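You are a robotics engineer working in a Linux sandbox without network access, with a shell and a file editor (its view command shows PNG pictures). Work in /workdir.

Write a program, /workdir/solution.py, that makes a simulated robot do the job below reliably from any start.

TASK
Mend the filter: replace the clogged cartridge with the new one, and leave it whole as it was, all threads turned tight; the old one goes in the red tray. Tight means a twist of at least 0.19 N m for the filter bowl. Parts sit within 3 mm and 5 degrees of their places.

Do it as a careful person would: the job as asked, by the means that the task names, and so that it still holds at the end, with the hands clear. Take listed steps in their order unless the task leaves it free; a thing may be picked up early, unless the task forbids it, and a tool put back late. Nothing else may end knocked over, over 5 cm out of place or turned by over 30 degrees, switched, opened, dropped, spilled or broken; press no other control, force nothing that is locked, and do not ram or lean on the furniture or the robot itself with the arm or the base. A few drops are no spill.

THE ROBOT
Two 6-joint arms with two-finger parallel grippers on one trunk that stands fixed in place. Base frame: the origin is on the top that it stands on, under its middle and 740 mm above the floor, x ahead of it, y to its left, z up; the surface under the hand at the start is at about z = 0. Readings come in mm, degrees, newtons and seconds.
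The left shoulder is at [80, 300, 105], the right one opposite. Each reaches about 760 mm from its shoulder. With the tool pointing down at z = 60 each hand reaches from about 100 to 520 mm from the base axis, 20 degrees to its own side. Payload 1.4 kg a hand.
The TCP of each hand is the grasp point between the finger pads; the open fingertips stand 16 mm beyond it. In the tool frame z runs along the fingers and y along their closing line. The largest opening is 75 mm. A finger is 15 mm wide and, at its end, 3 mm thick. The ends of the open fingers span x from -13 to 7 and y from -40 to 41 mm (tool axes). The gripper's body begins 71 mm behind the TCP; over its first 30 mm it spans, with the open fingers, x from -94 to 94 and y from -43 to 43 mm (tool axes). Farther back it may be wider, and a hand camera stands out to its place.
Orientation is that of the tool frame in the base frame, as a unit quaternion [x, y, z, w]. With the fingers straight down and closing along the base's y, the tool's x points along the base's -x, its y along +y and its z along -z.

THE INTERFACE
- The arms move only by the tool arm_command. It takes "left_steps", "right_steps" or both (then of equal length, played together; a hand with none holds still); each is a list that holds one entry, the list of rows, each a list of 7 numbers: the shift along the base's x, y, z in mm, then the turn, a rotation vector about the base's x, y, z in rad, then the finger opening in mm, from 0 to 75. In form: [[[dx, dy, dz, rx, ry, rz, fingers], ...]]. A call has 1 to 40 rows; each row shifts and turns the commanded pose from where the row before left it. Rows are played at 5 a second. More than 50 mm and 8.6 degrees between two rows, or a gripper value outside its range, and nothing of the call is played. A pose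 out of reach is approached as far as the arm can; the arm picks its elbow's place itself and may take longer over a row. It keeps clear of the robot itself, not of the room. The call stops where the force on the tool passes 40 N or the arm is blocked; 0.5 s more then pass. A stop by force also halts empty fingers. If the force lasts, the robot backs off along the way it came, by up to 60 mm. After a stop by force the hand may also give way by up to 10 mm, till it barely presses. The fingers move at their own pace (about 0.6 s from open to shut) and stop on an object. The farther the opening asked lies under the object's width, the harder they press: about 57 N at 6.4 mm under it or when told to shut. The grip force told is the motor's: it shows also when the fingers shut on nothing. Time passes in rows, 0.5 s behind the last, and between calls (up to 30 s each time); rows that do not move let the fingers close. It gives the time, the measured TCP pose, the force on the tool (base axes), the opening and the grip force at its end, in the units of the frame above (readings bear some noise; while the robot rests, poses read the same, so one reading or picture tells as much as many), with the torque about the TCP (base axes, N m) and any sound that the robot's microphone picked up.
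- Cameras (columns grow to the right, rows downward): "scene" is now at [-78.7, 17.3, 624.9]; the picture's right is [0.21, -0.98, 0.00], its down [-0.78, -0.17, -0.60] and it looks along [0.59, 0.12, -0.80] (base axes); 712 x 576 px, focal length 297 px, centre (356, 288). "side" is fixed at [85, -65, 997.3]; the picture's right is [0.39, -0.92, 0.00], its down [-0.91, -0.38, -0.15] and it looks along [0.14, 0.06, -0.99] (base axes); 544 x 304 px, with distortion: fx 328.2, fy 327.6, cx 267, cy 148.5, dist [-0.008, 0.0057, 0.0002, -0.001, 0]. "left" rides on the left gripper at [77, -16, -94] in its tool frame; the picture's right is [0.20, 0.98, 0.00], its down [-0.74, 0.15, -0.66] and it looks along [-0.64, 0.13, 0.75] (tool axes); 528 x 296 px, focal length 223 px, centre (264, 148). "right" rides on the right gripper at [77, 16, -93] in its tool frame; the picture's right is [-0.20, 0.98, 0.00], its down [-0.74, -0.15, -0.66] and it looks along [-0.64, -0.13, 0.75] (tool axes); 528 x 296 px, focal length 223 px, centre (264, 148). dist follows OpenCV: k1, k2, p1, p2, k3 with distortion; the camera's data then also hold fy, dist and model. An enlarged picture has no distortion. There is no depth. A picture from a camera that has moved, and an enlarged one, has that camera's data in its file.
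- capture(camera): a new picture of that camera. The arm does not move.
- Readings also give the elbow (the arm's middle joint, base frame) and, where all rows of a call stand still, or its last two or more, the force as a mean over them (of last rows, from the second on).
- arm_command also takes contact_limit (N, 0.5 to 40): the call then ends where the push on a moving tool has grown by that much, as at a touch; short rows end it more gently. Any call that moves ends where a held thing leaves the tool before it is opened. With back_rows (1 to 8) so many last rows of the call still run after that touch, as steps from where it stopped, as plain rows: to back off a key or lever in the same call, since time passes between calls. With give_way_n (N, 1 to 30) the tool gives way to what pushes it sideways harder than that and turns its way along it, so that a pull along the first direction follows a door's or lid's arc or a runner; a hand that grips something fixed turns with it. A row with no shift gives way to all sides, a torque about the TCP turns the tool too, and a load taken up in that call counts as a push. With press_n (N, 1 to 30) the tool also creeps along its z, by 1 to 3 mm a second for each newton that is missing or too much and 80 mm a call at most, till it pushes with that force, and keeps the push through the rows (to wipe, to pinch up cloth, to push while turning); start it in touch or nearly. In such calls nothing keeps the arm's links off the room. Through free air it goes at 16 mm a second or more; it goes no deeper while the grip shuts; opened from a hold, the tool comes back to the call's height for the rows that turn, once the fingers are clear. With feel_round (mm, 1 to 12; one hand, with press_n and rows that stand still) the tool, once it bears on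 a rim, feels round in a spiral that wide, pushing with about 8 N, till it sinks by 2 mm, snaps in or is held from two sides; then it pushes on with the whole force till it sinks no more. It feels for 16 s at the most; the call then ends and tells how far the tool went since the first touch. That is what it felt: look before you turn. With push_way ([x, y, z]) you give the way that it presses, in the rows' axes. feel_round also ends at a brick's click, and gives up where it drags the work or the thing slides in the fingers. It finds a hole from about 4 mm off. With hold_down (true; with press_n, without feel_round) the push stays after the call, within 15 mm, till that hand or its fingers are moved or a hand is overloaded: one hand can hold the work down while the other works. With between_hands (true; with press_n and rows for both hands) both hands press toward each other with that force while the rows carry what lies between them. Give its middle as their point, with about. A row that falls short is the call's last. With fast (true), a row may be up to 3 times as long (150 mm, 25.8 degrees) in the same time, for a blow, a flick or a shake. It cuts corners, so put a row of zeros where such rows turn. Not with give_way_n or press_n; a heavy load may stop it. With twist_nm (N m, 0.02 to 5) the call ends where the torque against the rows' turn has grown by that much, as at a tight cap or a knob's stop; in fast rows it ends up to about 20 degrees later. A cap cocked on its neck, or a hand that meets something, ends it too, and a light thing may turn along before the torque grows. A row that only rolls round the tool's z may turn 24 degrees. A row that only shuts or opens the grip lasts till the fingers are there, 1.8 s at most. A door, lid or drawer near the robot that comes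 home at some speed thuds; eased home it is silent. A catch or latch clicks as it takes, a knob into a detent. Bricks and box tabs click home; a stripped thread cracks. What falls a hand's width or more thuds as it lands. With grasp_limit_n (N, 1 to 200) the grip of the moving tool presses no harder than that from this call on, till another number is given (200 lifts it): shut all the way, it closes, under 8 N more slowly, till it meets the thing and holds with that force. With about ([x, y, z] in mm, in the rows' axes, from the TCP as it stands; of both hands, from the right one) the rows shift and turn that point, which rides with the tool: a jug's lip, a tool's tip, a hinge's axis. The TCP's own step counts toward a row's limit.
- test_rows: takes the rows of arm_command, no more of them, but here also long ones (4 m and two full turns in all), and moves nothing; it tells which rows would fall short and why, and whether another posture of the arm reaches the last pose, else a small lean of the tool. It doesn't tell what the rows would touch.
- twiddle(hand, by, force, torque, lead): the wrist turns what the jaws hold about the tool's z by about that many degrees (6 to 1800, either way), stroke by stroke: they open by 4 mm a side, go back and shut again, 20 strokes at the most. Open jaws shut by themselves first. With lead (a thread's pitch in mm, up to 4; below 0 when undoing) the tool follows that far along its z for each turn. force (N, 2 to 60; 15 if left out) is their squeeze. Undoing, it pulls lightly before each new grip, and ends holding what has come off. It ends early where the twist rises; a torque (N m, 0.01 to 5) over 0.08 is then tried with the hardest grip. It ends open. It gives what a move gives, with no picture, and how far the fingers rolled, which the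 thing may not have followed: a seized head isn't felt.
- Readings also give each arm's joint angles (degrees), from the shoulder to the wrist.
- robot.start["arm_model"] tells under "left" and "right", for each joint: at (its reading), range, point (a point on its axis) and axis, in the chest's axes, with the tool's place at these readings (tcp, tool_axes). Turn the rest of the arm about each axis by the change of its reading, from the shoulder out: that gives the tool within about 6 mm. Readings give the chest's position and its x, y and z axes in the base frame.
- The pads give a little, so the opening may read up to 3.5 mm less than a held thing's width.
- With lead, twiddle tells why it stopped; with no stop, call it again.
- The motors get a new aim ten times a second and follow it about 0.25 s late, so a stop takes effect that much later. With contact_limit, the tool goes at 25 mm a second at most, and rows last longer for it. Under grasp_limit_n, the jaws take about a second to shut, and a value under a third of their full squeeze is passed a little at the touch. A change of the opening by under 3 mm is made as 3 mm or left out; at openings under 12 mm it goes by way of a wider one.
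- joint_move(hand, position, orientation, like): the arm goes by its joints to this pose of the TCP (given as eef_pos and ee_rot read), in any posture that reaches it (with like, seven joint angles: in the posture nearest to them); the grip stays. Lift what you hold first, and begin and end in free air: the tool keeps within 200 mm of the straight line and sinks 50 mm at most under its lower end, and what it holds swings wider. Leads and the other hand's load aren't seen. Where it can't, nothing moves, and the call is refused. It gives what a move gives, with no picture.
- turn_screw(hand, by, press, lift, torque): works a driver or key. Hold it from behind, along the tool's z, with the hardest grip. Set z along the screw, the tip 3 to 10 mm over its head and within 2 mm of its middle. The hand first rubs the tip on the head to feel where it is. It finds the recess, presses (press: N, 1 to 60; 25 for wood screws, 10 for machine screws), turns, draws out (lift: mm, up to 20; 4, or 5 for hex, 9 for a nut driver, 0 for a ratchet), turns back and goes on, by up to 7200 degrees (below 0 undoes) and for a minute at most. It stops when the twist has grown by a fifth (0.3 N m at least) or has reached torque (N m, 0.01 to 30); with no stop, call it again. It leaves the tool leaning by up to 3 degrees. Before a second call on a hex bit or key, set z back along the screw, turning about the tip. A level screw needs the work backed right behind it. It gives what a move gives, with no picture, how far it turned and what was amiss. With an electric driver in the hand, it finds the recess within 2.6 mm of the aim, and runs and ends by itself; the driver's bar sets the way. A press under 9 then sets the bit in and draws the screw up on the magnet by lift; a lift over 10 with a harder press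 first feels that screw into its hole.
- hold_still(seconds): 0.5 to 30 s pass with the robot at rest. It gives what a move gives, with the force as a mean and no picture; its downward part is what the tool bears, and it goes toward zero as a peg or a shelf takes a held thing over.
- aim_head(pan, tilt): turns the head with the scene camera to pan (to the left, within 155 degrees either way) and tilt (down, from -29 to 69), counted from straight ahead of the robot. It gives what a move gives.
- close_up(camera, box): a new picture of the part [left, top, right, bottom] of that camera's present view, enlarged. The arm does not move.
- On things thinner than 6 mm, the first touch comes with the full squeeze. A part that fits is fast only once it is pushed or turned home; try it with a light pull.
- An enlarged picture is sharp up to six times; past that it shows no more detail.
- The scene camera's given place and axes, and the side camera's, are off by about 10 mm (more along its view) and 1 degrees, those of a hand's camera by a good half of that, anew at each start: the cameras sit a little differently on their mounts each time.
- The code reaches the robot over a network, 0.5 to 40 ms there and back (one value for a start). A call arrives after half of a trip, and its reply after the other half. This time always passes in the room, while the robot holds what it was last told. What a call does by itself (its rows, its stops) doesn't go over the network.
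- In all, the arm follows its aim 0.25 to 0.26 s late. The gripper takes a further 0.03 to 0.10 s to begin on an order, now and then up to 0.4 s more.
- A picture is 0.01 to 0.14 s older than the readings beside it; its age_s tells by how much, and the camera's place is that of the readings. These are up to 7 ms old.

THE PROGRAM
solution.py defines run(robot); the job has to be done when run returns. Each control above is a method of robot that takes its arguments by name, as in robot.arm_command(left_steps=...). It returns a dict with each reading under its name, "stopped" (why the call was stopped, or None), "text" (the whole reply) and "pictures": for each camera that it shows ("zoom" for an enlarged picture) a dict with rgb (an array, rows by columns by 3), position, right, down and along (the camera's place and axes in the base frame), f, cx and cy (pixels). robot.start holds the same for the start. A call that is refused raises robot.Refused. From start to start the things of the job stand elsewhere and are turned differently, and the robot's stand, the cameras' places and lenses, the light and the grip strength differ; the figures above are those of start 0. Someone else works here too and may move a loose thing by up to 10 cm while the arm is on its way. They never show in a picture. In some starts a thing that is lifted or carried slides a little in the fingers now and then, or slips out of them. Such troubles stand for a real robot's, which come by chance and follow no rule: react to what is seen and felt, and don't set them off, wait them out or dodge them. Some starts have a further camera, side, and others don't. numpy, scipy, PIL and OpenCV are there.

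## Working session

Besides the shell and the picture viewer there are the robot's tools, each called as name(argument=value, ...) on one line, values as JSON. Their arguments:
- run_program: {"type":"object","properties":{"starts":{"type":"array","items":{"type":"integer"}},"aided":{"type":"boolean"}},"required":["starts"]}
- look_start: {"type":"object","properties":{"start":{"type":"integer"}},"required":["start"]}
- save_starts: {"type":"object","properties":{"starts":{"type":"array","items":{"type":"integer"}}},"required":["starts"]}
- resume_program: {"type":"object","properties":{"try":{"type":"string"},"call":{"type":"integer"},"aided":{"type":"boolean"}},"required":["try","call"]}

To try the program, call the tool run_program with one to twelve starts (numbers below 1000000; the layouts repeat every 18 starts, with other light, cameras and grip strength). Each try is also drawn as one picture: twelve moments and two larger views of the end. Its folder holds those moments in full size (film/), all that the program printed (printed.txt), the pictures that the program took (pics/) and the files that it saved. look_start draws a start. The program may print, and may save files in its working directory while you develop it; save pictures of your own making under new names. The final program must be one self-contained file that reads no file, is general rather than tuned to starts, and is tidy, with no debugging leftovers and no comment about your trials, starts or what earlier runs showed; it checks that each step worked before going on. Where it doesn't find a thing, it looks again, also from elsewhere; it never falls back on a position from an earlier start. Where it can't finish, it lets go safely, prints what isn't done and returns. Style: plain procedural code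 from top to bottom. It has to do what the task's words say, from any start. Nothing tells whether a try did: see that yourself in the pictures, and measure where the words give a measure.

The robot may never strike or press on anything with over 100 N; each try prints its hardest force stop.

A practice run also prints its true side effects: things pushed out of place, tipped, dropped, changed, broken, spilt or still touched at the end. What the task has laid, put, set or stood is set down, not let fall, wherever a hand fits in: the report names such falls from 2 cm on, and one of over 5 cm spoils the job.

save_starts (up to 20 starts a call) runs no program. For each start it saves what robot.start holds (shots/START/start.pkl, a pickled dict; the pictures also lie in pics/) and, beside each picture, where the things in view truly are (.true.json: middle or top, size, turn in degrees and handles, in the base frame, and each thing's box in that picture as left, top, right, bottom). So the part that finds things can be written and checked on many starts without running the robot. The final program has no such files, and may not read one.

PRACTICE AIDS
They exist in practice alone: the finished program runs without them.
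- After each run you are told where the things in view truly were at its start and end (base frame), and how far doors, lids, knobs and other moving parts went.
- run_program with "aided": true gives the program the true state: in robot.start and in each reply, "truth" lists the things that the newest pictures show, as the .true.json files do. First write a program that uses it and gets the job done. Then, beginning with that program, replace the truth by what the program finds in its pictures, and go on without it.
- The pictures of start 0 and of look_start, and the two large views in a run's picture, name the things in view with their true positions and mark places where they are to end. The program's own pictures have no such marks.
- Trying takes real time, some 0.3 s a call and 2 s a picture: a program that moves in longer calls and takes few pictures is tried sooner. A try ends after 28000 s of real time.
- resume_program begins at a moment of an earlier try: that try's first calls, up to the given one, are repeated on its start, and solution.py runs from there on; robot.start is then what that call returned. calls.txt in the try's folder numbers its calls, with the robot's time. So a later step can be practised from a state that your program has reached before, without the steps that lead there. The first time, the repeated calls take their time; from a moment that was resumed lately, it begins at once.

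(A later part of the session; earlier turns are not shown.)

```bash
cd /workdir; ls; ls my; cat my/e34.py; wc -l src/*.py; cat src/1_geometry.py src/4_motion.py
```

```text
my
pics
runs
shots
solution.py
src
src_v1
src_v2
src_v3
start0
a_core.py
b_fit.py
base0.py
build.py
cam.py
dev.py
devtail.py
dry.py
e1.py
e2.py
e20.py
e21.py
e30.py
e31.py
e32.py
e33.py
e34.py
kin.py
last.sh
lib.py
m.png
m1.png
mont.py
off.py
p1.py
selfgeo.pkl
sub.py
t1.py
t10.py
t2.py
t20.py
t21.py
t22.py
t23.py
t24.py
t25.py
t26.py
t3.py
t30.py
t31.py
t32.py
t33.py
t34.py
t35.py
t4.py
t40.py
t41.py
t42.py
t43.py
t44.py
t5.py
t6.py
t7.py
t8.py
t9.py
v.py
views.pkl


def tell(hand,tag):
    take_picture(hand); t=DEV['truth'].get('filter bowl',{}); h=DEV['truth'].get('filter head',{}); show(hand,f"{tag} {t.get('centre')} {t.get('yaw')} {t.get('tilt')} head {h.get('centre')} {h.get('yaw')} {h.get('tilt')}")
_sw=swing_to
def swing_to(hand,height,swing,pace,**k):
    r=_sw(hand,height,swing,pace,**k)
    if k: tell(hand,'stroke')
    return r
def resumed():
    S['caution']=0
    hand,height=straddle()
    grip_bowl(hand,height,0); tell(hand,'gripped')
    pose=true_pose(hand,S[hand]['goal'])
    for h in (6,9,12,15,19,0):
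        glide(hand,above(pose,h)); tell(hand,f'lift {h}')
    leave_bowl(hand,height)
    unscrew(); tell(hand,'end')
  250 src/1_geometry.py
   66 src/2_shapes.py
  168 src/3_fit.py
  195 src/4_motion.py
  194 src/5_find.py
  616 src/6_job.py
 1489 total
"""Replace the cartridge of the filter.

All lengths are mm and all angles degrees. A pose is a 4 x 4 matrix. The origin of a round part is
the middle of its foot, with z along its axis. One Kalman filter holds the errors of the arms, the
cameras and the things; it is fed by fitting the outlines of known shapes to the pictures.
"""
import itertools

import cv2
import numpy as np
from scipy.spatial.transform import Rotation

HANDS = ("left", "right")
PARTS = ("bowl", "cap", "old", "new")
THINGS = ("scene", "left camera", "right camera", "board", "head", "tray") + PARTS
SLOT = {name: np.arange(6) + 6 * i for i, name in enumerate(THINGS)}
SLOT.update({hand: np.arange(15) + 15 * i + 6 * len(THINGS) for i, hand in enumerate(HANDS)})

NAMES = {"bowl": "bowl", "cap": "cap", "old": "old cartridge", "new": "new cartridge", "tray": "tray"}
SIZE = {"bowl": (28, 81), "cap": (20, 16), "old": (16, 70), "new": (16, 70)}  # radius, height
SEAT = {"bowl": 57, "cap": 118, "old": 56, "new": 56}  # the height of a part's foot in the filter
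THREAD_START = 66  # that of the bowl where it lies loose on its thread
BOARD_TOP, PLATE, TRAY_FLOOR = 12, 9, 4  # thicknesses
PINCH = 9  # how far beyond the TCP the fingers take a part's axis
PEGS = ((-47, -170), (81, -255))
ATTEMPTS = 14
UP = np.array([0.0, 0.0, 1.0])

JOINTS = [0, 1, 3, 4, 5, 6]  # the readings list one more, which is fixed
MIDDLE = np.array([0, 10, 85, 70, 90, 0])
STIFFNESS = np.radians([80, 80, 80, 10, 10, 10])  # N m a degree
ARM_ERRORS = np.r_[5, 5, 4, 1.5, 1.2, 1.2, 2.5, 2.5, 2.5, 1.2, 1.5, 1, 0.8, 0.6, 0.4]  # shift, joint offsets, gains

S = {}  # the robot, its last reply and all that is known so far


class Trouble(Exception):
    """A step did not work."""


# ---------------------------------------------------------------- poses

def turn(axis, degrees):
    x, y, z = axis
    k = np.array([[0, -z, y], [z, 0, -x], [-y, x, 0.0]]) / np.sqrt(x * x + y * y + z * z)
    a = np.radians(degrees)
    return np.eye(3) + np.sin(a) * k + (1 - np.cos(a)) * k @ k


def turn_by(vector):
    size = np.linalg.norm(vector)
    return turn(vector, size) if size > 1e-9 else np.eye(3)


def turn_between(new, old):
    return np.degrees(Rotation.from_matrix(new[:3, :3] @ old[:3, :3].T).as_rotvec())


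def aligning(way, goal):
    """The least turn that takes one direction to another."""
    axis = np.cross(way, goal)
    return turn(axis + 1e-12, np.degrees(np.arctan2(np.linalg.norm(axis), way @ goal)))


def frame(origin=(0, 0, 0), axes=np.eye(3)):
    pose = np.eye(4)
    pose[:3, :3], pose[:3, 3] = axes, origin
    return pose


def inverse(pose):
    return frame(-pose[:3, :3].T @ pose[:3, 3], pose[:3, :3].T)


def carry(pose, points):
    return np.asarray(points, float) @ pose[:3, :3].T + pose[:3, 3]


def above(pose, height):
    return frame((0, 0, height)) @ pose


def tool_axes(heading, lean=0.0):
    """The fingers point down and, by the lean, toward the heading; they close across it."""
    return turn(UP, heading) @ turn((0, 1, 0), -lean) @ np.diag([-1.0, 1.0, -1.0])


def flipped(part):
    return frame((0, 0, SIZE[part][1]), turn((1, 0, 0), 180))


def camera_pose(picture):
    axes = np.column_stack([picture[k] for k in ("right", "down", "along")])
    return frame(picture["position"], Rotation.from_matrix(axes).as_matrix())


def read_pose(hand):
    reply = S["reply"]
    return frame(reply[hand + "_eef_pos"], Rotation.from_quat(reply[hand + "_ee_rot"]).as_matrix())


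# ---------------------------------------------------------------- the arms' joints

def forward(hand, joints):
    """The tool's pose, and a point on each joint's axis and its direction."""
    arm = S[hand]
    pose, points, axes = np.eye(4), [], []
    for point, axis, angle in zip(arm["points"], arm["axes"], joints - arm["at"]):
        points.append(carry(pose, point))
        axes.append(pose[:3, :3] @ axis)
        rotation = turn(axis, angle)
        pose = pose @ frame(point - rotation @ point, rotation)
    return pose @ arm["tool"], np.array(points), np.array(axes)


def solve(hand, pose, joints):
    for _ in range(30):
        now, points, axes = forward(hand, joints)
        miss = np.r_[pose[:3, 3] - now[:3, 3], 200 * np.radians(turn_between(pose, now))]
        if np.abs(miss).max() < 0.01:
            return joints
        slope = np.vstack([np.cross(axes, now[:3, 3] - points).T, 200 * axes.T])
        step = np.degrees(np.linalg.solve(slope.T @ slope + 4 * np.eye(6), slope.T @ miss))
        joints = joints + step / max(1, np.abs(step).max() / 25)
    return np.full(6, np.nan)


def bearing(hand, point):
    way = np.asarray(point)[:2] - S[hand]["points"][0, :2]
    return np.degrees(np.arctan2(way[1], way[0]))


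def joints_for(hand, pose, near=None):
    """What the motors read when the tool truly is at this pose."""
    shift, offset, gain = np.split(S["x"][SLOT[hand]], [3, 9])
    if near is None:
        near = MIDDLE + np.eye(6)[0] * bearing(hand, pose[:3, 3]) * S[hand]["axes"][0, 2]
    return MIDDLE + (solve(hand, frame(-shift) @ pose, near) - offset - MIDDLE) / (1 + gain / 60)


def margin(hand, joints):
    """How far the joints stay from their limits."""
    low, high = S[hand]["range"].T
    return np.nan_to_num(np.min(np.minimum(joints - low, high - joints)), nan=-99)


def leeway(hand, joints):
    """The same, but no more than a degree for each 4 mm between the gripper and the arm's own base and upper arm."""
    if margin(hand, joints) < 0:
        return margin(hand, joints)
    pose, points, _ = forward(hand, joints)
    foot = points[0] * (1, 1, 0)
    body = np.vstack([np.linspace(points[1], points[2], 25), np.linspace(foot - (0, 112, 0), foot + (0, 112, 0), 20)])
    balls = carry(pose, [(82, -18 * np.sign(foot[1]), -118), (-54, 0, -49)])
    gap = (np.linalg.norm(body[:, None] - balls, axis=2) - (63, 124)).min()
    return min(margin(hand, joints), (gap - S["caution"]) / 4)


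def true_pose(hand, joints, x=None):
    shift, offset, gain = np.split((S["x"] if x is None else x)[SLOT[hand]], [3, 9])
    return frame(shift) @ forward(hand, joints + offset + gain * (joints - MIDDLE) / 60)[0]


# ---------------------------------------------------------------- where things are

def place(name, x=None, known=None):
    """The pose of a hand or thing in the base frame."""
    x = S["x"] if x is None else x
    known = {} if known is None else known
    if name is None:
        return np.eye(4)
    if name in HANDS and name not in known:
        known[name] = true_pose(name, S[name]["joints"], x)
    if name not in known:
        pose, error = S[name]["pose"], x[SLOT[name]]
        local = frame(pose[:3, 3] + error[:3], turn_by(error[3:]) @ pose[:3, :3])
        known[name] = place(S[name]["holder"], x, known) @ local
    return known[name]


def holders(name):
    """The thing, what it rides on, and so on down to a hand or the bench."""
    if name is None:
        return []
    return [name] + ([] if name in HANDS else holders(S[name]["holder"]))


def riders(name):
    """The thing and what is fixed to it."""
    if name == "board":
        return ["head", "board"]
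    return [name] + [part for part in PARTS if part in S and S[part]["holder"] == name]


def other(hand):
    return HANDS[1 - HANDS.index(hand)]


def doubt(name, spread, pivot=None):
    """Widen an estimate. A thing turns about its origin or about a pivot in its holder's frame."""
    root = np.diag(np.asarray(spread, float))
    if pivot is not None:
        root[:3, 3:] = np.cross(np.radians(root[3:, 3:]), S[name]["pose"][:3, 3] - pivot).T
    S["P"][np.ix_(SLOT[name], SLOT[name])] += root @ root.T


def assume(name, pose, holder, spread, pivot=None):
    """Start the estimate of a thing anew, at this pose in its holder's frame."""
    S[name] = dict(pose=pose, holder=holder)
    S["x"][SLOT[name]] = S["P"][SLOT[name]] = S["P"][:, SLOT[name]] = 0
    doubt(name, spread, pivot)


def take_reply(reply):
    S["reply"] = reply
    for hand in HANDS:
        rough = np.array(reply[hand + "_joint angles"])[JOINTS]
        fine = solve(hand, read_pose(hand), rough)
        S[hand]["joints"] = rough if np.isnan(fine).any() else fine


def forget():
    """Drop all that has been seen: only the robot's own figures and their errors are left."""
    for name in THINGS:
        S.pop(name, None)
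    size = sum(map(len, SLOT.values()))
    S.update(x=np.zeros(size), P=np.zeros((size, size)), thread="started")
    for hand in HANDS:
        doubt(hand, ARM_ERRORS)
        assume(hand + " camera", S[hand]["mount"], hand, [6, 5, 6, 0.5, 0.5, 0.5])
    assume("scene", camera_pose(S["views"]["scene"]), None, [8, 8, 12, 1, 1, 1])


def begin(robot):
    start = robot.start
    S.clear()
    S.update(robot=robot, reply=start, views=dict(start["pictures"]), trunk=start["chest position"][:2], caution=0)
    chest = frame(start["chest position"], np.array(start["chest axes"]).T)
    for hand in HANDS:
        model = start["arm_model"][hand]
        axes = np.array(model["axis"])[JOINTS] @ chest[:3, :3].T
        tool = frame(model["tcp"], Rotation.from_matrix(np.array(model["tool_axes"]).T).as_matrix())
        S[hand] = dict(at=np.array(model["at"])[JOINTS], range=np.array(model["range"])[JOINTS],
                       points=carry(chest, np.array(model["point"])[JOINTS]), tool=chest @ tool,
                       axes=axes / np.linalg.norm(axes, axis=1, keepdims=True),
                       mount=inverse(read_pose(hand)) @ camera_pose(start["pictures"][hand]),
                       aim=read_pose(hand), lead=np.zeros(6), opening=75)
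    take_reply(start)
    for hand in HANDS:
        S[hand]["goal"] = S[hand]["seen at"] = S[hand]["joints"]


# ---------------------------------------------------------------- keeping clear

def held_by(hand):
    return [part for part in PARTS if part in S and hand in holders(part)]


def holding(hand):
    return S[hand]["opening"] == 0 and width(hand) > 22


def rims(parts):
    """Points round the ends of these parts."""
    return np.vstack([carry(place(part), lathe((SIZE[part][0], 0), SIZE[part])[::2]) for part in parts])


def skin(hand, opening, load=True):
    """Points on the gripper, its camera and what it holds, in the tool frame."""
    finger = np.array([(6, 3, 16), (-5, 3, 16), (6, 7, -11), (-17, 2, 2), (-37, 3, -20), (6, 14, -27),
                       (6, 21, -43), (-25, 12, -43), (-58, 3, -43), (6, 25, -60), (-70, 22, -70)]) + (0, opening / 2, 0)
    points = [finger, finger * (1, -1, 1), box((-94, -60, -25, 20), range(-60, 61, 30), (-71,)),
              box((65, 90), (-28, 0, 28), (-82, -106))]
    if load and held_by(hand):
        points.append(carry(inverse(place(hand)), rims(held_by(hand))))
    return np.vstack(points)


def posts(without=()):
    """All that stands on the bench, as upright posts: x, y, radius and top."""
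    rows = [(*S["trunk"], 60, 700)]
    fixed = dict(head=[(0, 0, 36, 72), (0, 50, 20, 52), (0, -50, 20, 52), (0, 40, 68, 25), (0, -40, 68, 25)],
                 tray=[(x, y, 42, 42) for x in (-32, 32) for y in (-32, 32)],
                 board=[(x, y, 6, 24) for x, y in PEGS] + [(60, y, 130, 120) for y in (-460, 460)])
    for name, members in fixed.items():
        if name in S and name not in without:
            rows += [(*carry(place(name), (x, y, 0))[:2], radius, top) for x, y, radius, top in members]
    for part in PARTS:
        if part in S and part not in without and holders(part)[-1] not in HANDS:
            radius, height = SIZE[part]
            top = rims([part])[:, 2].max()
            rows += [(*carry(place(part), (0, 0, share * height))[:2], radius, top) for share in (0.1, 0.5, 0.9)]
    return np.array(rows)


def room(points, things):
    """The least distance from these points to those posts."""
    beside = np.linalg.norm(points[:, None, :2] - things[:, :2], axis=2) - things[:, 2]
    return np.maximum(beside, points[:, None, 2] - things[:, 3]).min()


def in_tray(points):
    return "tray" in S and (np.abs(carry(inverse(place("tray")), points)[..., :2]) < 60).all(axis=-1)


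def ground(points):
    """The height of the bench, the board or the tray's floor under these points."""
    height = BOARD_TOP * (np.abs(carry(inverse(place("board")), points)[..., :2]) < (130, 300)).all(axis=-1)
    plate = (np.abs(carry(inverse(place("head")), points)[..., :2]) < (50, 80)).all(axis=-1)
    return height + PLATE * plate + TRAY_FLOOR * in_tray(points)


def possible(hand, pose, rise, without, opening):
    """Whether the gripper fits in at this pose and the arm can rise straight from it."""
    local = skin(hand, opening, load=False)
    points = carry(pose, local)
    return ((points[:, 2] - ground(points) > 0.08 * np.hypot(local[:, 0], local[:, 2])).all()
            and room(points, posts(without)) > 8
            and all(leeway(hand, joints_for(hand, above(pose, height))) > 2.5 for height in (rise, 0, rise / 2)))


# ---------------------------------------------------------------- moving

def row_between(old, new, opening):
    return [float(v) for v in (*(new[:3, 3] - old[:3, 3]), *np.radians(turn_between(new, old)), opening)]


def drive(paths, pace=1.0, **options):
    """Play each hand's list of joint angles. Gives the reason if the call was stopped."""
    tracks = {}
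    for hand, path in paths.items():
        corners = [solve(hand, S[hand]["aim"], S[hand]["joints"]), *path]
        tracks[hand] = np.vstack([np.linspace(*pair, 6, endpoint=False) for pair in zip(corners, path)] + [path[-1]])
    if min(margin(hand, track) for hand, track in tracks.items()) < -90:
        raise Trouble("a pose is out of reach")
    need = 1e-6
    for hand, track in tracks.items():
        poses = [forward(hand, joints)[0] for joints in track]
        rows = np.array([row_between(*pair, 0) for pair in zip(poses, poses[1:])])
        need = np.maximum(need, np.max([np.linalg.norm(rows[:, :3], axis=1) / 30, np.linalg.norm(rows[:, 3:6], axis=1) / 0.11,
                                        np.abs(np.diff(track, axis=0)).max(axis=1) / 7], axis=0))
    clock = np.r_[0, np.cumsum(need)] / pace
    count = int(clock[-1]) + 1
    marks = np.interp(np.arange(1, count + 1) / count * clock[-1], clock, range(len(clock)))
    for chunk in np.array_split(marks, count // 40 + 1):
        steps, aims = {}, {}
        for hand, track in tracks.items():
            low, high = S[hand]["range"].T
            joints = np.column_stack([np.interp(chunk, range(len(track)), column) for column in track.T])
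            poses = [S[hand]["aim"]] + [forward(hand, np.clip(j, low + 1.2, high - 1.2))[0] for j in joints]
            steps[hand + "_steps"] = [[row_between(*pair, S[hand]["opening"]) for pair in zip(poses, poses[1:])]]
            aims[hand] = poses[-1]
        take_reply(S["robot"].arm_command(**steps, **options))
        stopped = S["reply"]["stopped"] or ("out of reach" if "out of reach" in S["reply"]["text"] else None)
        for hand in tracks:
            S[hand]["aim"] = read_pose(hand) if stopped else aims[hand]
        if stopped:
            S["caution"] += 6 * ("robot's body" in S["reply"]["text"])
            for hand in tracks:
                S[hand].update(goal=S[hand]["joints"], lead=np.zeros(6))
            return stopped
    return None


def must(stopped):
    if stopped:
        raise Trouble(stopped)


def straight(hand, pose, count):
    """Joint angles along the straight way from the hand's last goal to this pose."""
    joints = S[hand]["goal"]
    old, path = true_pose(hand, joints), []
    for share in np.arange(1, count + 1) / count:
        between = frame(old[:3, 3] + share * (pose[:3, 3] - old[:3, 3]),
                        turn_by(share * turn_between(pose, old)) @ old[:3, :3])
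        joints = joints_for(hand, between, joints)
        path.append(joints)
    if margin(hand, np.array(path)) < -1:
        raise Trouble("a pose is out of reach")


def yielding(hand, force):
    """How far the command must lie beyond the goal for the soft joints to press with this force."""
    pose, points, axes = forward(hand, S[hand]["goal"])
    return np.cross(axes, pose[:3, 3] - points) @ np.asarray(force, float) / 1000 / STIFFNESS


def glide(hand, pose, pace=0.5):
    path = straight(hand, pose, 4)
    S[hand]["goal"] = path[-1]
    must(drive({hand: path + S[hand]["lead"]}, pace))


def press(hand, force):
    must(drive({hand: [S[hand]["goal"] + S[hand]["lead"] + yielding(hand, force)]}, 0.2))


def reach(hand, pose, within=1.2):
    """Glide through free air, then make up for what the joints lag."""
    glide(hand, pose)
    arm = S[hand]
    for _ in range(4):
        now = place(hand)
        if np.linalg.norm(pose[:3, 3] - now[:3, 3]) < within and np.linalg.norm(turn_between(pose, now)) < 0.7 * within:
            break
        arm["lead"] = np.clip(arm["lead"] + 0.8 * (arm["goal"] - arm["joints"]), -2, 2)
        must(drive({hand: [arm["goal"] + arm["lead"]]}))


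def travel(hand, pose):
    """Go up as far as the things on the way ask, across and down to this pose."""
    goal = joints_for(hand, pose)
    if margin(hand, goal) < 0:
        raise Trouble("a pose is out of reach")
    points, things = skin(hand, width(hand)), posts()
    ends = np.array([S[hand]["joints"], goal])
    for height in range(35, 200, 15):
        for end in ends:
            while carry(true_pose(hand, end), points)[:, 2].min() < height and margin(hand, end) > -2:
                end[1] -= 0.5
        swept = np.vstack([carry(true_pose(hand, joints), points) for joints in np.linspace(*ends, 25)])
        if room(swept, things) > 16 and swept[:, 2].min() > 28:
            break
    middle = ends.mean(axis=0)
    for _ in range(5):
        if min(leeway(hand, joints) for end in ends for joints in np.linspace(middle, end, 5)[:-1]) < 2:
            middle[2] -= 4
    S[hand].update(goal=goal, lead=np.zeros(6))
    must(drive({hand: [ends[0], middle, ends[1], goal]}))


def set_fingers(hand, opening, force=200):
    S[hand]["opening"] = opening
    rows = [[0.0] * 6 + [float(opening)]] * 2
    take_reply(S["robot"].arm_command(**{hand + "_steps": [rows]}, grasp_limit_n=force))


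def rest(hand):
    """Take an empty hand out of the way of the other one and of the head camera."""
    side = np.sign(S[hand]["points"][0, 1])
    point = S[hand]["points"][0] * (1, 1, 0) + turn(UP, 15 * side) @ (230, 0, 240)
    if np.linalg.norm(place(hand)[:3, 3] - point) > 30 and not holding(hand):
        travel(hand, frame(point, tool_axes(15 * side, 25)))
```

resume_program(try="019_start2", call=27, aided=true)

```text
start 2: the program ran to its end; ended at 182 s after 110 calls; force stops 0; side effects: none; picture: runs/031_start2/film.png
truly, at the start (base frame, mm): new cartridge middle [328.0, -241.0, 47.0], turned -56.0 degrees; centring cap middle [300.0, -50.0, 126.0], turned -90.0 degrees; filter bowl middle [300.0, -50.0, 98.0], turned -90.0 degrees; clogged cartridge middle [300.0, -50.0, 91.0], turned -90.0 degrees; scrap tray top [310.0, 155.0, 16.0], turned -90.0 degrees; yellow t-shirt middle [526.0, 406.0, 35.0], its own corners (two of the hem, then the upper outer ends) [[622.0, 420.0, 2.0], [535.0, 440.0, 2.0], [450.0, 473.0, 1.0], [565.0, 319.0, 1.0]], the middle of its top edge [440.0, 356.0, 9.0], 22% lying open; red tray middle [310.0, 155.0, 27.0], turned -90.0 degrees; teal t-shirt middle [439.0, -458.0, 29.0], its own corners (two of the hem, then the upper outer ends) [[493.0, -442.0, 1.0], [481.0, -505.0, 1.0], [447.0, -558.0, 2.0], [394.0, -442.0, 1.0]], the middle of its top edge [444.0, -512.0, 27.0], 21% lying open; filter parts board middle [345.0, -50.0, 12.0], turned -90.0 degrees; filter head middle [300.0, -50.0, 42.0], turned -90.0 degrees; filter leaflet middle [608.0, -49.0, 133.0], turned -85.0 degrees
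truly, at the end (base frame, mm): new cartridge middle [328.0, -241.0, 47.0], turned -56.0 degrees; centring cap middle [301.0, -50.0, 126.0], turned -88.0 degrees; filter bowl middle [301.0, -50.0, 107.0], turned -62.0 degrees; clogged cartridge middle [301.0, -50.0, 91.0], turned -88.0 degrees; scrap tray top [310.0, 155.0, 16.0], turned -90.0 degrees; filter head middle [301.0, -50.0, 42.0], turned -90.0 degrees; filter parts board middle [345.0, -50.0, 12.0], turned -90.0 degrees; red tray middle [310.0, 155.0, 27.0], turned -90.0 degrees; filter leaflet middle [608.0, -49.0, 133.0], turned -85.0 degrees; yellow t-shirt middle [526.0, 406.0, 35.0], its own corners (two of the hem, then the upper outer ends) [[622.0, 420.0, 2.0], [535.0, 440.0, 2.0], [450.0, 473.0, 1.0], [565.0, 319.0, 1.0]], the middle of its top edge [440.0, 356.0, 9.0], 22% lying open
```

```bash
cd /workdir; cat runs/031_start2/log.txt | cut -c1-260 | tail -70
```

```text
[27 32.6]  > rest left
[28 33.9]  set_fingers(1) right at [ 283.1 -360.   240. ] off [ 1.1 -0.3  0. ] [-0.  -0.4 -0.2] F [0.3, 0.5, 0.5] T [0.0, -0.02, -0.01] w 75.0 0.1 q [-14. -15.  92.  80.  86.  -1.]
[30 36.6]  observe 30 right ['head', 'board'] share 1.00 [ 0.2  0.5 -0. ] [-0.  -0.   0.1]
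[31 36.6]  observe 31 right ['bowl'] share 0.66 [-0.1 -0.1  0.1] [ 0.  0. -0.] bowl: est [ 0.8  0.3 96. ] tilt 0.5 ERR [ 0.8  0.3 -2. ] true tilt 0
[31 36.6]  observe 31 right ['bowl'] share 0.64 [-0.  -0.1  0.3] [ 0.  0. -0.] bowl: est [ 0.5  0.3 96.5] tilt 0.6 ERR [ 0.5  0.3 -1.5] true tilt 0
[31 36.6]  observe 31 right ['bowl'] share 0.46 [-0.1 -0.1 -0.1] [-0. -0.  0.] bowl: est [  1.    0.7 109.9] tilt 0.2 ERR [ 1.   0.7 11.9] true tilt 0
[33 38.7]  reach(2) right at [304.4 -55.6 166.8] off [ 0.4 -0.7 -0.1] [ 0.1 -0.  -0. ] F [-0.8, -1.4, -0.5] T [0.01, 0.0, -0.01] w 75.0 0.1 q [43. 23. 67. 85. 86. -3.]
[34 39.8]  reach(1) right at [304.9 -54.7 134.4] off [ 0.2 -0.5  0.4] [-0.  -0.2  0. ] F [-0.1, -0.9, 0.9] T [-0.01, 0.03, 0.01] w 75.0 0.1 q [43. 27. 68. 85. 86. -3.]
[35 41.1]  reach(1) right at [304. -54. 102.] off [-0.8  0.1  1. ] [-0.  -0.2  0.2] F [3.4, 1.8, 0.4] T [0.0, 0.04, 0.01] w 75.0 0.0 q [44. 28. 75. 79. 86. -3.]
[36 41.1]  observe 36 right ['head', 'board'] share 0.97 [ 1.6 -0.8  1.4] [ 0.2 -0.2 -0.4]
[38 42.6]  reach(1) right at [304.8 -55.3  96.2] off [ 0.5 -1.4  0.2] [-0.2  0.1 -0. ] F [0.0, 0.1, 0.4] T [-0.04, -0.02, 0.01] w 75.0 0.1 q [44. 28. 76. 78. 86. -3.]
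[39 44.3]  set_fingers(1) right at [303.9 -54.   95.8] off [-0.4 -0.1 -0.2] [-0.1  0.1 -0.2] F [1.9, 0.9, 1.4] T [-0.03, 0.02, -0.01] w 55.2 34.4 q [44. 28. 76. 78. 86. -3.]
[40 44.3]  gripped [300.0, -50.0, 98.0] -90.0 0 head [300.0, -50.0, 42.0] -90.0 0 right at [303.9 -54.   95.8] off [-0.4 -0.1 -0.2] [-0.1  0.1 -0.2] F [1.9, 0.9, 1.4] T [-0.03, 0.02, -0.01] w 55.2 34.4 q [44. 28. 76. 78. 86. -3.]
[42 45.1]  lift 6 [300.0, -50.0, 98.0] -90.0 0 head [300.0, -50.0, 42.0] -90.0 0 right at [303.5 -54.9  96.2] off [-0.8 -1.  -5.8] [-0.3  0.3 -0.3] F [-1.9, -1.6, -5.2] T [0.03, 0.07, -0.01] w 55.2 34.4 q [44. 28. 76. 78. 86. -3.]
[44 45.8]  lift 9 [300.0, -50.0, 98.0] -90.0 0 head [300.0, -50.0, 42.0] -90.0 0 right at [303.5 -54.9  96.1] off [-0.8 -1.  -8.9] [-0.3  0.4 -0.2] F [-3.1, -1.9, -6.9] T [0.12, -0.03, -0.05] w 55.2 34.2 q [44. 28. 76. 78. 86. -3.]
[46 46.5]  lift 12 [300.0, -50.0, 98.0] -90.0 0 head [300.0, -50.0, 42.0] -90.0 0 right at [303.3 -55.   96.4] off [ -1.   -1.1 -11.6] [-0.4  0.5 -0.1] F [-3.1, -3.5, -8.7] T [0.2, -0.01, -0.05] w 55.2 34.1 q [44. 28. 76. 78. 86. -3.]
[48 47.2]  lift 15 [300.0, -50.0, 98.0] -90.0 0 head [300.0, -50.0, 42.0] -90.0 0 right at [303.4 -55.   96.4] off [ -0.9  -1.1 -14.6] [-0.8  0.8 -0.1] F [-2.8, -2.8, -8.9] T [0.19, 0.04, -0.09] w 55.2 34.3 q [44. 29. 75. 79. 86. -3.]
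[50 48.0]  lift 19 [300.0, -50.0, 98.0] -90.0 0 head [300.0, -50.0, 42.0] -90.0 0 right at [303.6 -55.   96.3] off [ -0.7  -1.1 -18.7] [-1.   1.1 -0.2] F [-2.8, -3.1, -10.7] T [0.17, 0.06, -0.05] w 55.2 35.0 q [44. 29. 75. 80. 86. -3.]
[52 48.9]  lift 0 [300.0, -50.0, 98.0] -90.0 0 head [300.0, -50.0, 42.0] -90.0 0 right at [304.7 -54.5  95.8] off [ 0.4 -0.6 -0.2] [ 0.1 -0.  -0.3] F [2.1, 1.5, 3.2] T [-0.11, 0.09, 0.01] w 55.2 34.7 q [44. 28. 77. 78. 86. -3.]
[53 50.0]  set_fingers(1) right at [303.5 -55.4  94.4] off [-0.8 -1.6 -1.6] [-0.2  0.3 -0.3] F [-0.3, 0.5, -0.4] T [0.0, 0.02, -0.02] w 75.0 0.1 q [44. 28. 77. 78. 86. -3.]
[57 53.1]  observe 57 right ['head', 'board'] share 1.00 [ 0.   0.3 -0.7] [-0.   0.1  0. ]
[57 53.1]  > unscrew
[57 53.1]   > rest left
[58 54.1]   set_fingers(1) right at [303.4 -54.2 179.3] off [ 0.4  0.6 -3.9] [-0.3  0.6 -0.1] F [0.0, -0.1, -0.8] T [-0.01, -0.01, -0.04] w 75.0 0.1 q [44. 21. 66. 86. 86. -3.]
[60 54.9]   observe 60 right ['head', 'board'] share 1.00 [-0.3  0.3 -0.2] [-0.   0.   0.1]
[61 54.9]   observe 61 right ['bowl'] share 0.63 [-0.1 -0.   0.1] [-0.  0. -0.] bowl: est [ 1.2  0.  96. ] tilt 0.5 ERR [ 1.2  0.  -2. ] true tilt 0
[61 54.9]   observe 61 right ['bowl'] share 0.62 [-0.  -0.   0.2] [-0.  0. -0.] bowl: est [ 0.5  0.  96.8] tilt 0.6 ERR [ 0.5  0.  -1.2] true tilt 0
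[61 54.9]   observe 61 right ['bowl'] share 0.44 [-0.1 -0.1 -0. ] [-0. -0.  0.] bowl: est [  1.2   0.8 109.7] tilt 0.3 ERR [ 1.2  0.8 11.7] true tilt 0
[66 59.1]   reach(5) right at [303.5 -55.  166. ] off [ 0.1 -0.1 -0.9] [-0.2  0.1 -0.1] F [0.6, -0.5, -1.4] T [0.02, 0.03, 0.0] w 75.0 0.2 q [44. 23. 67. 86. 86. -3.]
[68 60.9]   reach(2) right at [304.3 -54.8 135.7] off [ 0.3 -0.6  1.7] [ 0.1 -0.2 -0. ] F [-0.2, 0.2, 0.6] T [0.01, -0.02, 0.03] w 75.0 0.0 q [44. 27. 68. 85. 86. -3.]
[70 62.7]   reach(2) right at [304.4 -54.  101.5] off [0.2 0.1 0.5] [ 0.1 -0.   0. ] F [-0.3, -1.3, 0.1] T [-0.04, 0.0, -0.01] w 75.0 0.0 q [44. 28. 75. 79. 86. -3.]
[71 62.7]   observe 71 right ['head', 'board'] share 0.98 [-0.5  0.1  1. ] [ 0.1 -0.2  0. ]
[74 66.5]   reach(2) right at [303.7 -53.5  95.5] off [-0.5  0.4 -0.5] [0.3 0.  0. ] F [-0.1, 1.7, 0.4] T [0.02, 0.02, -0.01] w 75.0 0.0 q [37. 22. 86. 75. 86. 60.]
[75 68.0]   set_fingers(1) right at [303.9 -54.2  95.4] off [-0.3 -0.3 -0.6] [ 0.1  0.1 -0.1] F [-1.2, -0.8, -0.8] T [0.12, -0.09, -0.01] w 55.2 34.8 q [37. 22. 86. 75. 86. 61.]
[79 79.8]   stroke [301.0, -50.0, 99.0] 48.0 0 head [300.0, -50.0, 42.0] -90.0 0 right at [304.8 -54.2  97.7] off [ 0.5 -0.3 -6.6] [-0.2  0.4 -1.2] F [0.3, 0.8, -0.7] T [0.06, -0.47, -0.05] w 55.2 34.5 q [ 50.  23.  84.  76.  86. -65.]
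[80 80.9]   set_fingers(1) right at [303.9 -54.3  98.2] off [-0.4 -0.3 -6.2] [-0.4  0.6 -1. ] F [-0.4, 1.1, -0.9] T [-0.02, 0.0, -0.02] w 75.0 0.1 q [ 50.  23.  84.  76.  86. -66.]
[82 85.8]   reach(1) right at [304.6 -54.7  95.2] off [ 0.4 -0.8 -0.8] [0.1 0.1 0. ] F [0.5, -0.2, 0.3] T [-0.03, 0.05, 0.0] w 75.0 0.1 q [37. 22. 85. 75. 86. 60.]
[83 87.3]   set_fingers(1) right at [305.1 -54.6  94.5] off [ 0.9 -0.7 -1.5] [ 0.1 -0.  -0.2] F [-0.7, -0.1, 1.1] T [-0.04, 0.01, 0.03] w 54.8 34.2 q [37. 22. 86. 75. 86. 61.]
[86 93.1]   stroke [301.0, -50.0, 100.0] -173.0 0 head [301.0, -50.0, 42.0] -90.0 0 right at [304.1 -53.5  96.7] off [-0.1  0.5 -6.8] [-0.4  0.6 -1.2] F [-1.3, -1.0, -0.3] T [0.37, -0.5, -0.06] w 54.8 34.7 q [ 50.  23.  84.  76.  86. -65.]
[87 94.2]   set_fingers(1) right at [304.2 -54.1  98. ] off [-0.  -0.2 -5.5] [-0.4  0.7 -0.6] F [0.4, 0.3, 0.1] T [0.03, 0.02, -0.05] w 74.8 0.0 q [ 50.  23.  84.  76.  86. -66.]
[89 99.0]   reach(1) right at [304.3 -54.4  94.6] off [ 0.1 -0.5 -1.4] [-0.   0.1  0.1] F [0.3, 0.7, 0.0] T [0.0, 0.02, 0.02] w 74.8 0.1 q [37. 22. 85. 75. 86. 60.]
[90 100.6]   set_fingers(1) right at [304.1 -53.7  95.3] off [-0.1  0.3 -0.7] [ 0.1 -0.1  0.1] F [-3.1, -0.5, -0.1] T [-0.14, -0.01, -0.01] w 54.4 34.2 q [37. 22. 85. 75. 86. 60.]
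[93 106.4]   stroke [301.0, -50.0, 101.0] -35.0 0 head [301.0, -50.0, 42.0] -90.0 0 right at [305.7 -55.3  97.8] off [ 1.5 -1.4 -6.5] [-0.4  0.4 -1.5] F [-3.8, -2.6, -1.9] T [0.38, -0.55, -0.07] w 54.4 34.3 q [ 49.  23.  84.  76.  86. -65.]
[94 107.5]   set_fingers(1) right at [305.4 -54.1 101.3] off [ 1.2 -0.1 -3. ] [ 0.2  0.  -0.9] F [-0.6, 0.8, 0.6] T [-0.03, -0.02, -0.04] w 74.4 0.2 q [ 50.  22.  84.  76.  86. -66.]
[97 113.1]   reach(2) right at [304.7 -54.3  95.8] off [ 0.5 -0.4 -0.2] [ 0.1 -0.1  0. ] F [0.0, 0.5, 1.4] T [0.02, 0.0, 0.02] w 74.4 0.1 q [37. 22. 85. 75. 86. 60.]
[98 114.8]   set_fingers(1) right at [304.9 -54.7  96.4] off [ 0.7 -0.8  0.4] [ 0.1 -0.3 -0.1] F [-0.2, 0.5, 0.2] T [-0.13, 0.0, 0.0] w 54.4 34.7 q [37. 22. 86. 75. 86. 60.]
[101 120.6]   stroke [301.0, -50.0, 102.0] 104.0 0 head [300.0, -50.0, 42.0] -90.0 0 right at [304.5 -53.7  98.4] off [ 0.3  0.2 -7. ] [-0.1  0.2 -0.8] F [0.9, 3.7, -2.7] T [-0.23, -0.31, -0.05] w 54.4 34.8 q [ 50.  22.  84.  76.  86. -66.]
[102 121.7]   set_fingers(1) right at [304.7 -53.8  99.3] off [ 0.4  0.1 -6.1] [-0.1  0.4 -0.4] F [0.1, 0.8, -0.5] T [0.01, -0.03, -0.01] w 75.0 0.0 q [ 50.  23.  84.  76.  86. -66.]
[104 126.6]   reach(1) right at [304.7 -54.9  96. ] off [ 0.5 -1.   0. ] [ 0.1 -0.2  0.2] F [0.4, 0.6, 0.4] T [0.03, 0.01, 0.01] w 75.0 0.0 q [37. 22. 86. 75. 86. 60.]
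[105 128.1]   set_fingers(1) right at [304.  -53.7  96.1] off [-0.2  0.3  0.1] [ 0.3 -0.3  0. ] F [2.1, 2.5, 1.0] T [-0.22, 0.12, 0.05] w 54.8 33.9 q [37. 22. 86. 74. 86. 61.]
[108 133.9]   stroke [301.0, -50.0, 103.0] -119.0 0 head [301.0, -50.0, 42.0] -90.0 0 right at [304.1 -54.2  98.2] off [-0.2 -0.3 -6.9] [-0.3  0.5 -1. ] F [-2.0, -1.2, -4.4] T [0.17, -0.43, -0.03] w 54.8 33.9 q [ 50.  23.  84.  76.  86. -66.]
[109 135.1]   set_fingers(1) right at [304.9 -53.8 101.9] off [ 0.7  0.2 -3.2] [ 0.4  0.1 -0.4] F [0.9, 0.0, -0.7] T [0.02, 0.0, -0.04] w 74.8 0.0 q [ 50.  22.  84.  76.  86. -66.]
[111 139.9]   reach(1) right at [304.3 -53.5  96.1] off [0.1 0.5 0.1] [ 0.1 -0.2  0.4] F [0.3, 0.6, -0.3] T [-0.03, 0.0, 0.01] w 74.8 0.0 q [37. 22. 85. 75. 86. 60.]
[112 141.4]   set_fingers(1) right at [304.1 -54.2  96.5] off [-0.1 -0.2  0.5] [ 0.2 -0.3  0.1] F [-0.9, -0.9, 0.3] T [0.07, -0.05, 0.02] w 55.0 34.9 q [37. 22. 86. 75. 86. 60.]
[115 147.2]   stroke [301.0, -50.0, 105.0] 19.0 0 head [301.0, -50.0, 42.0] -90.0 0 right at [304.7 -55.2  98.2] off [ 0.5 -1.3 -7.2] [-0.2  0.4 -1. ] F [-3.1, -3.0, -4.2] T [0.11, -0.44, -0.08] w 54.8 34.2 q [ 50.  23.  84.  76.  86. -66.]
[116 148.4]   set_fingers(1) right at [304.5 -54.3 100.5] off [ 0.3 -0.4 -5. ] [ 0.1 -0.  -0.8] F [-0.2, 0.6, -0.4] T [0.05, -0.02, -0.01] w 74.8 0.0 q [ 50.  22.  84.  76.  86. -66.]
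[118 153.2]   reach(1) right at [304.4 -54.2  96.1] off [ 0.2 -0.3  0.1] [ 0.1 -0.2  0.2] F [0.1, 0.4, 0.4] T [0.0, 0.03, 0.01] w 74.8 0.1 q [37. 22. 85. 75. 86. 60.]
[119 154.9]   set_fingers(1) right at [304.4 -54.2  95.6] off [ 0.2 -0.3 -0.4] [ 0.2 -0.1  0. ] F [-0.1, 0.0, -0.4] T [0.0, 0.0, 0.04] w 55.2 34.7 q [37. 22. 86. 75. 86. 60.]
[122 160.8]   stroke [301.0, -50.0, 106.0] 158.0 0 head [301.0, -50.0, 42.0] -90.0 0 right at [304.5 -54.5  97.7] off [ 0.2 -0.6 -6.9] [-0.3  0.3 -0.9] F [-1.5, 0.5, -1.8] T [0.22, -0.52, -0.09] w 55.2 34.6 q [ 50.  23.  84.  76.  86. -66.]
[123 161.9]   set_fingers(1) right at [304.7 -54.2 100.1] off [ 0.5 -0.3 -4.5] [ 0.2 -0.1 -0.4] F [0.0, 0.8, 0.5] T [0.02, -0.01, 0.01] w 75.0 0.1 q [ 50.  22.  85.  76.  86. -66.]
[125 166.7]   reach(1) right at [304.1 -53.8  96.3] off [-0.1  0.2  0.3] [ 0.1 -0.2  0.4] F [0.2, 1.1, 0.7] T [-0.01, 0.02, -0.02] w 75.0 0.1 q [37. 22. 85. 75. 86. 60.]
[126 168.4]   set_fingers(1) right at [304.3 -54.2  96.1] off [ 0.1 -0.3  0.1] [ 0.2 -0.2  0. ] F [0.4, 0.7, -0.3] T [-0.05, 0.08, 0.0] w 55.0 34.7 q [37. 22. 86. 75. 86. 60.]
[129 174.3]   stroke [301.0, -53.0, 113.0] -63.0 1 head [301.0, -50.0, 42.0] -90.0 0 right at [304.7 -55.5 104.1] off [ 0.4 -1.6 -1. ] [ 0.4  0.1 -0.6] F [1.5, 1.7, -0.6] T [-0.02, 0.02, 0.04] w 55.0 34.7 q [ 50.  22.  84.  77.  86. -66.]
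[132 176.8]   set_fingers(1) right at [304.  -54.7  97.7] off [-0.3 -0.8  1.5] [ 0.7 -0.1 -0.2] F [0.5, 0.6, -0.7] T [0.04, -0.02, -0.01] w 75.0 0.0 q [ 50.  21.  86.  74.  86. -66.]
[136 181.5]   observe 136 right ['head', 'board'] share 0.99 [-0.4  0.6 -0.7] [-0.1  0.1 -0. ]
[137 181.5]  end [301.0, -50.0, 107.0] -62.0 0 head [301.0, -50.0, 42.0] -90.0 0 right at [302.8 -55.9 181.8] off [ 0.1 -1.4 -1.4] [0.2 0.1 0. ] F [1.1, 2.2, 0.8] T [0.0, 0.03, 0.0] w 75.0 0.1 q [43. 20. 67. 85. 86. -3.]
[137 181.5]  real 254.3970832824707 cpu 2.882019036
```

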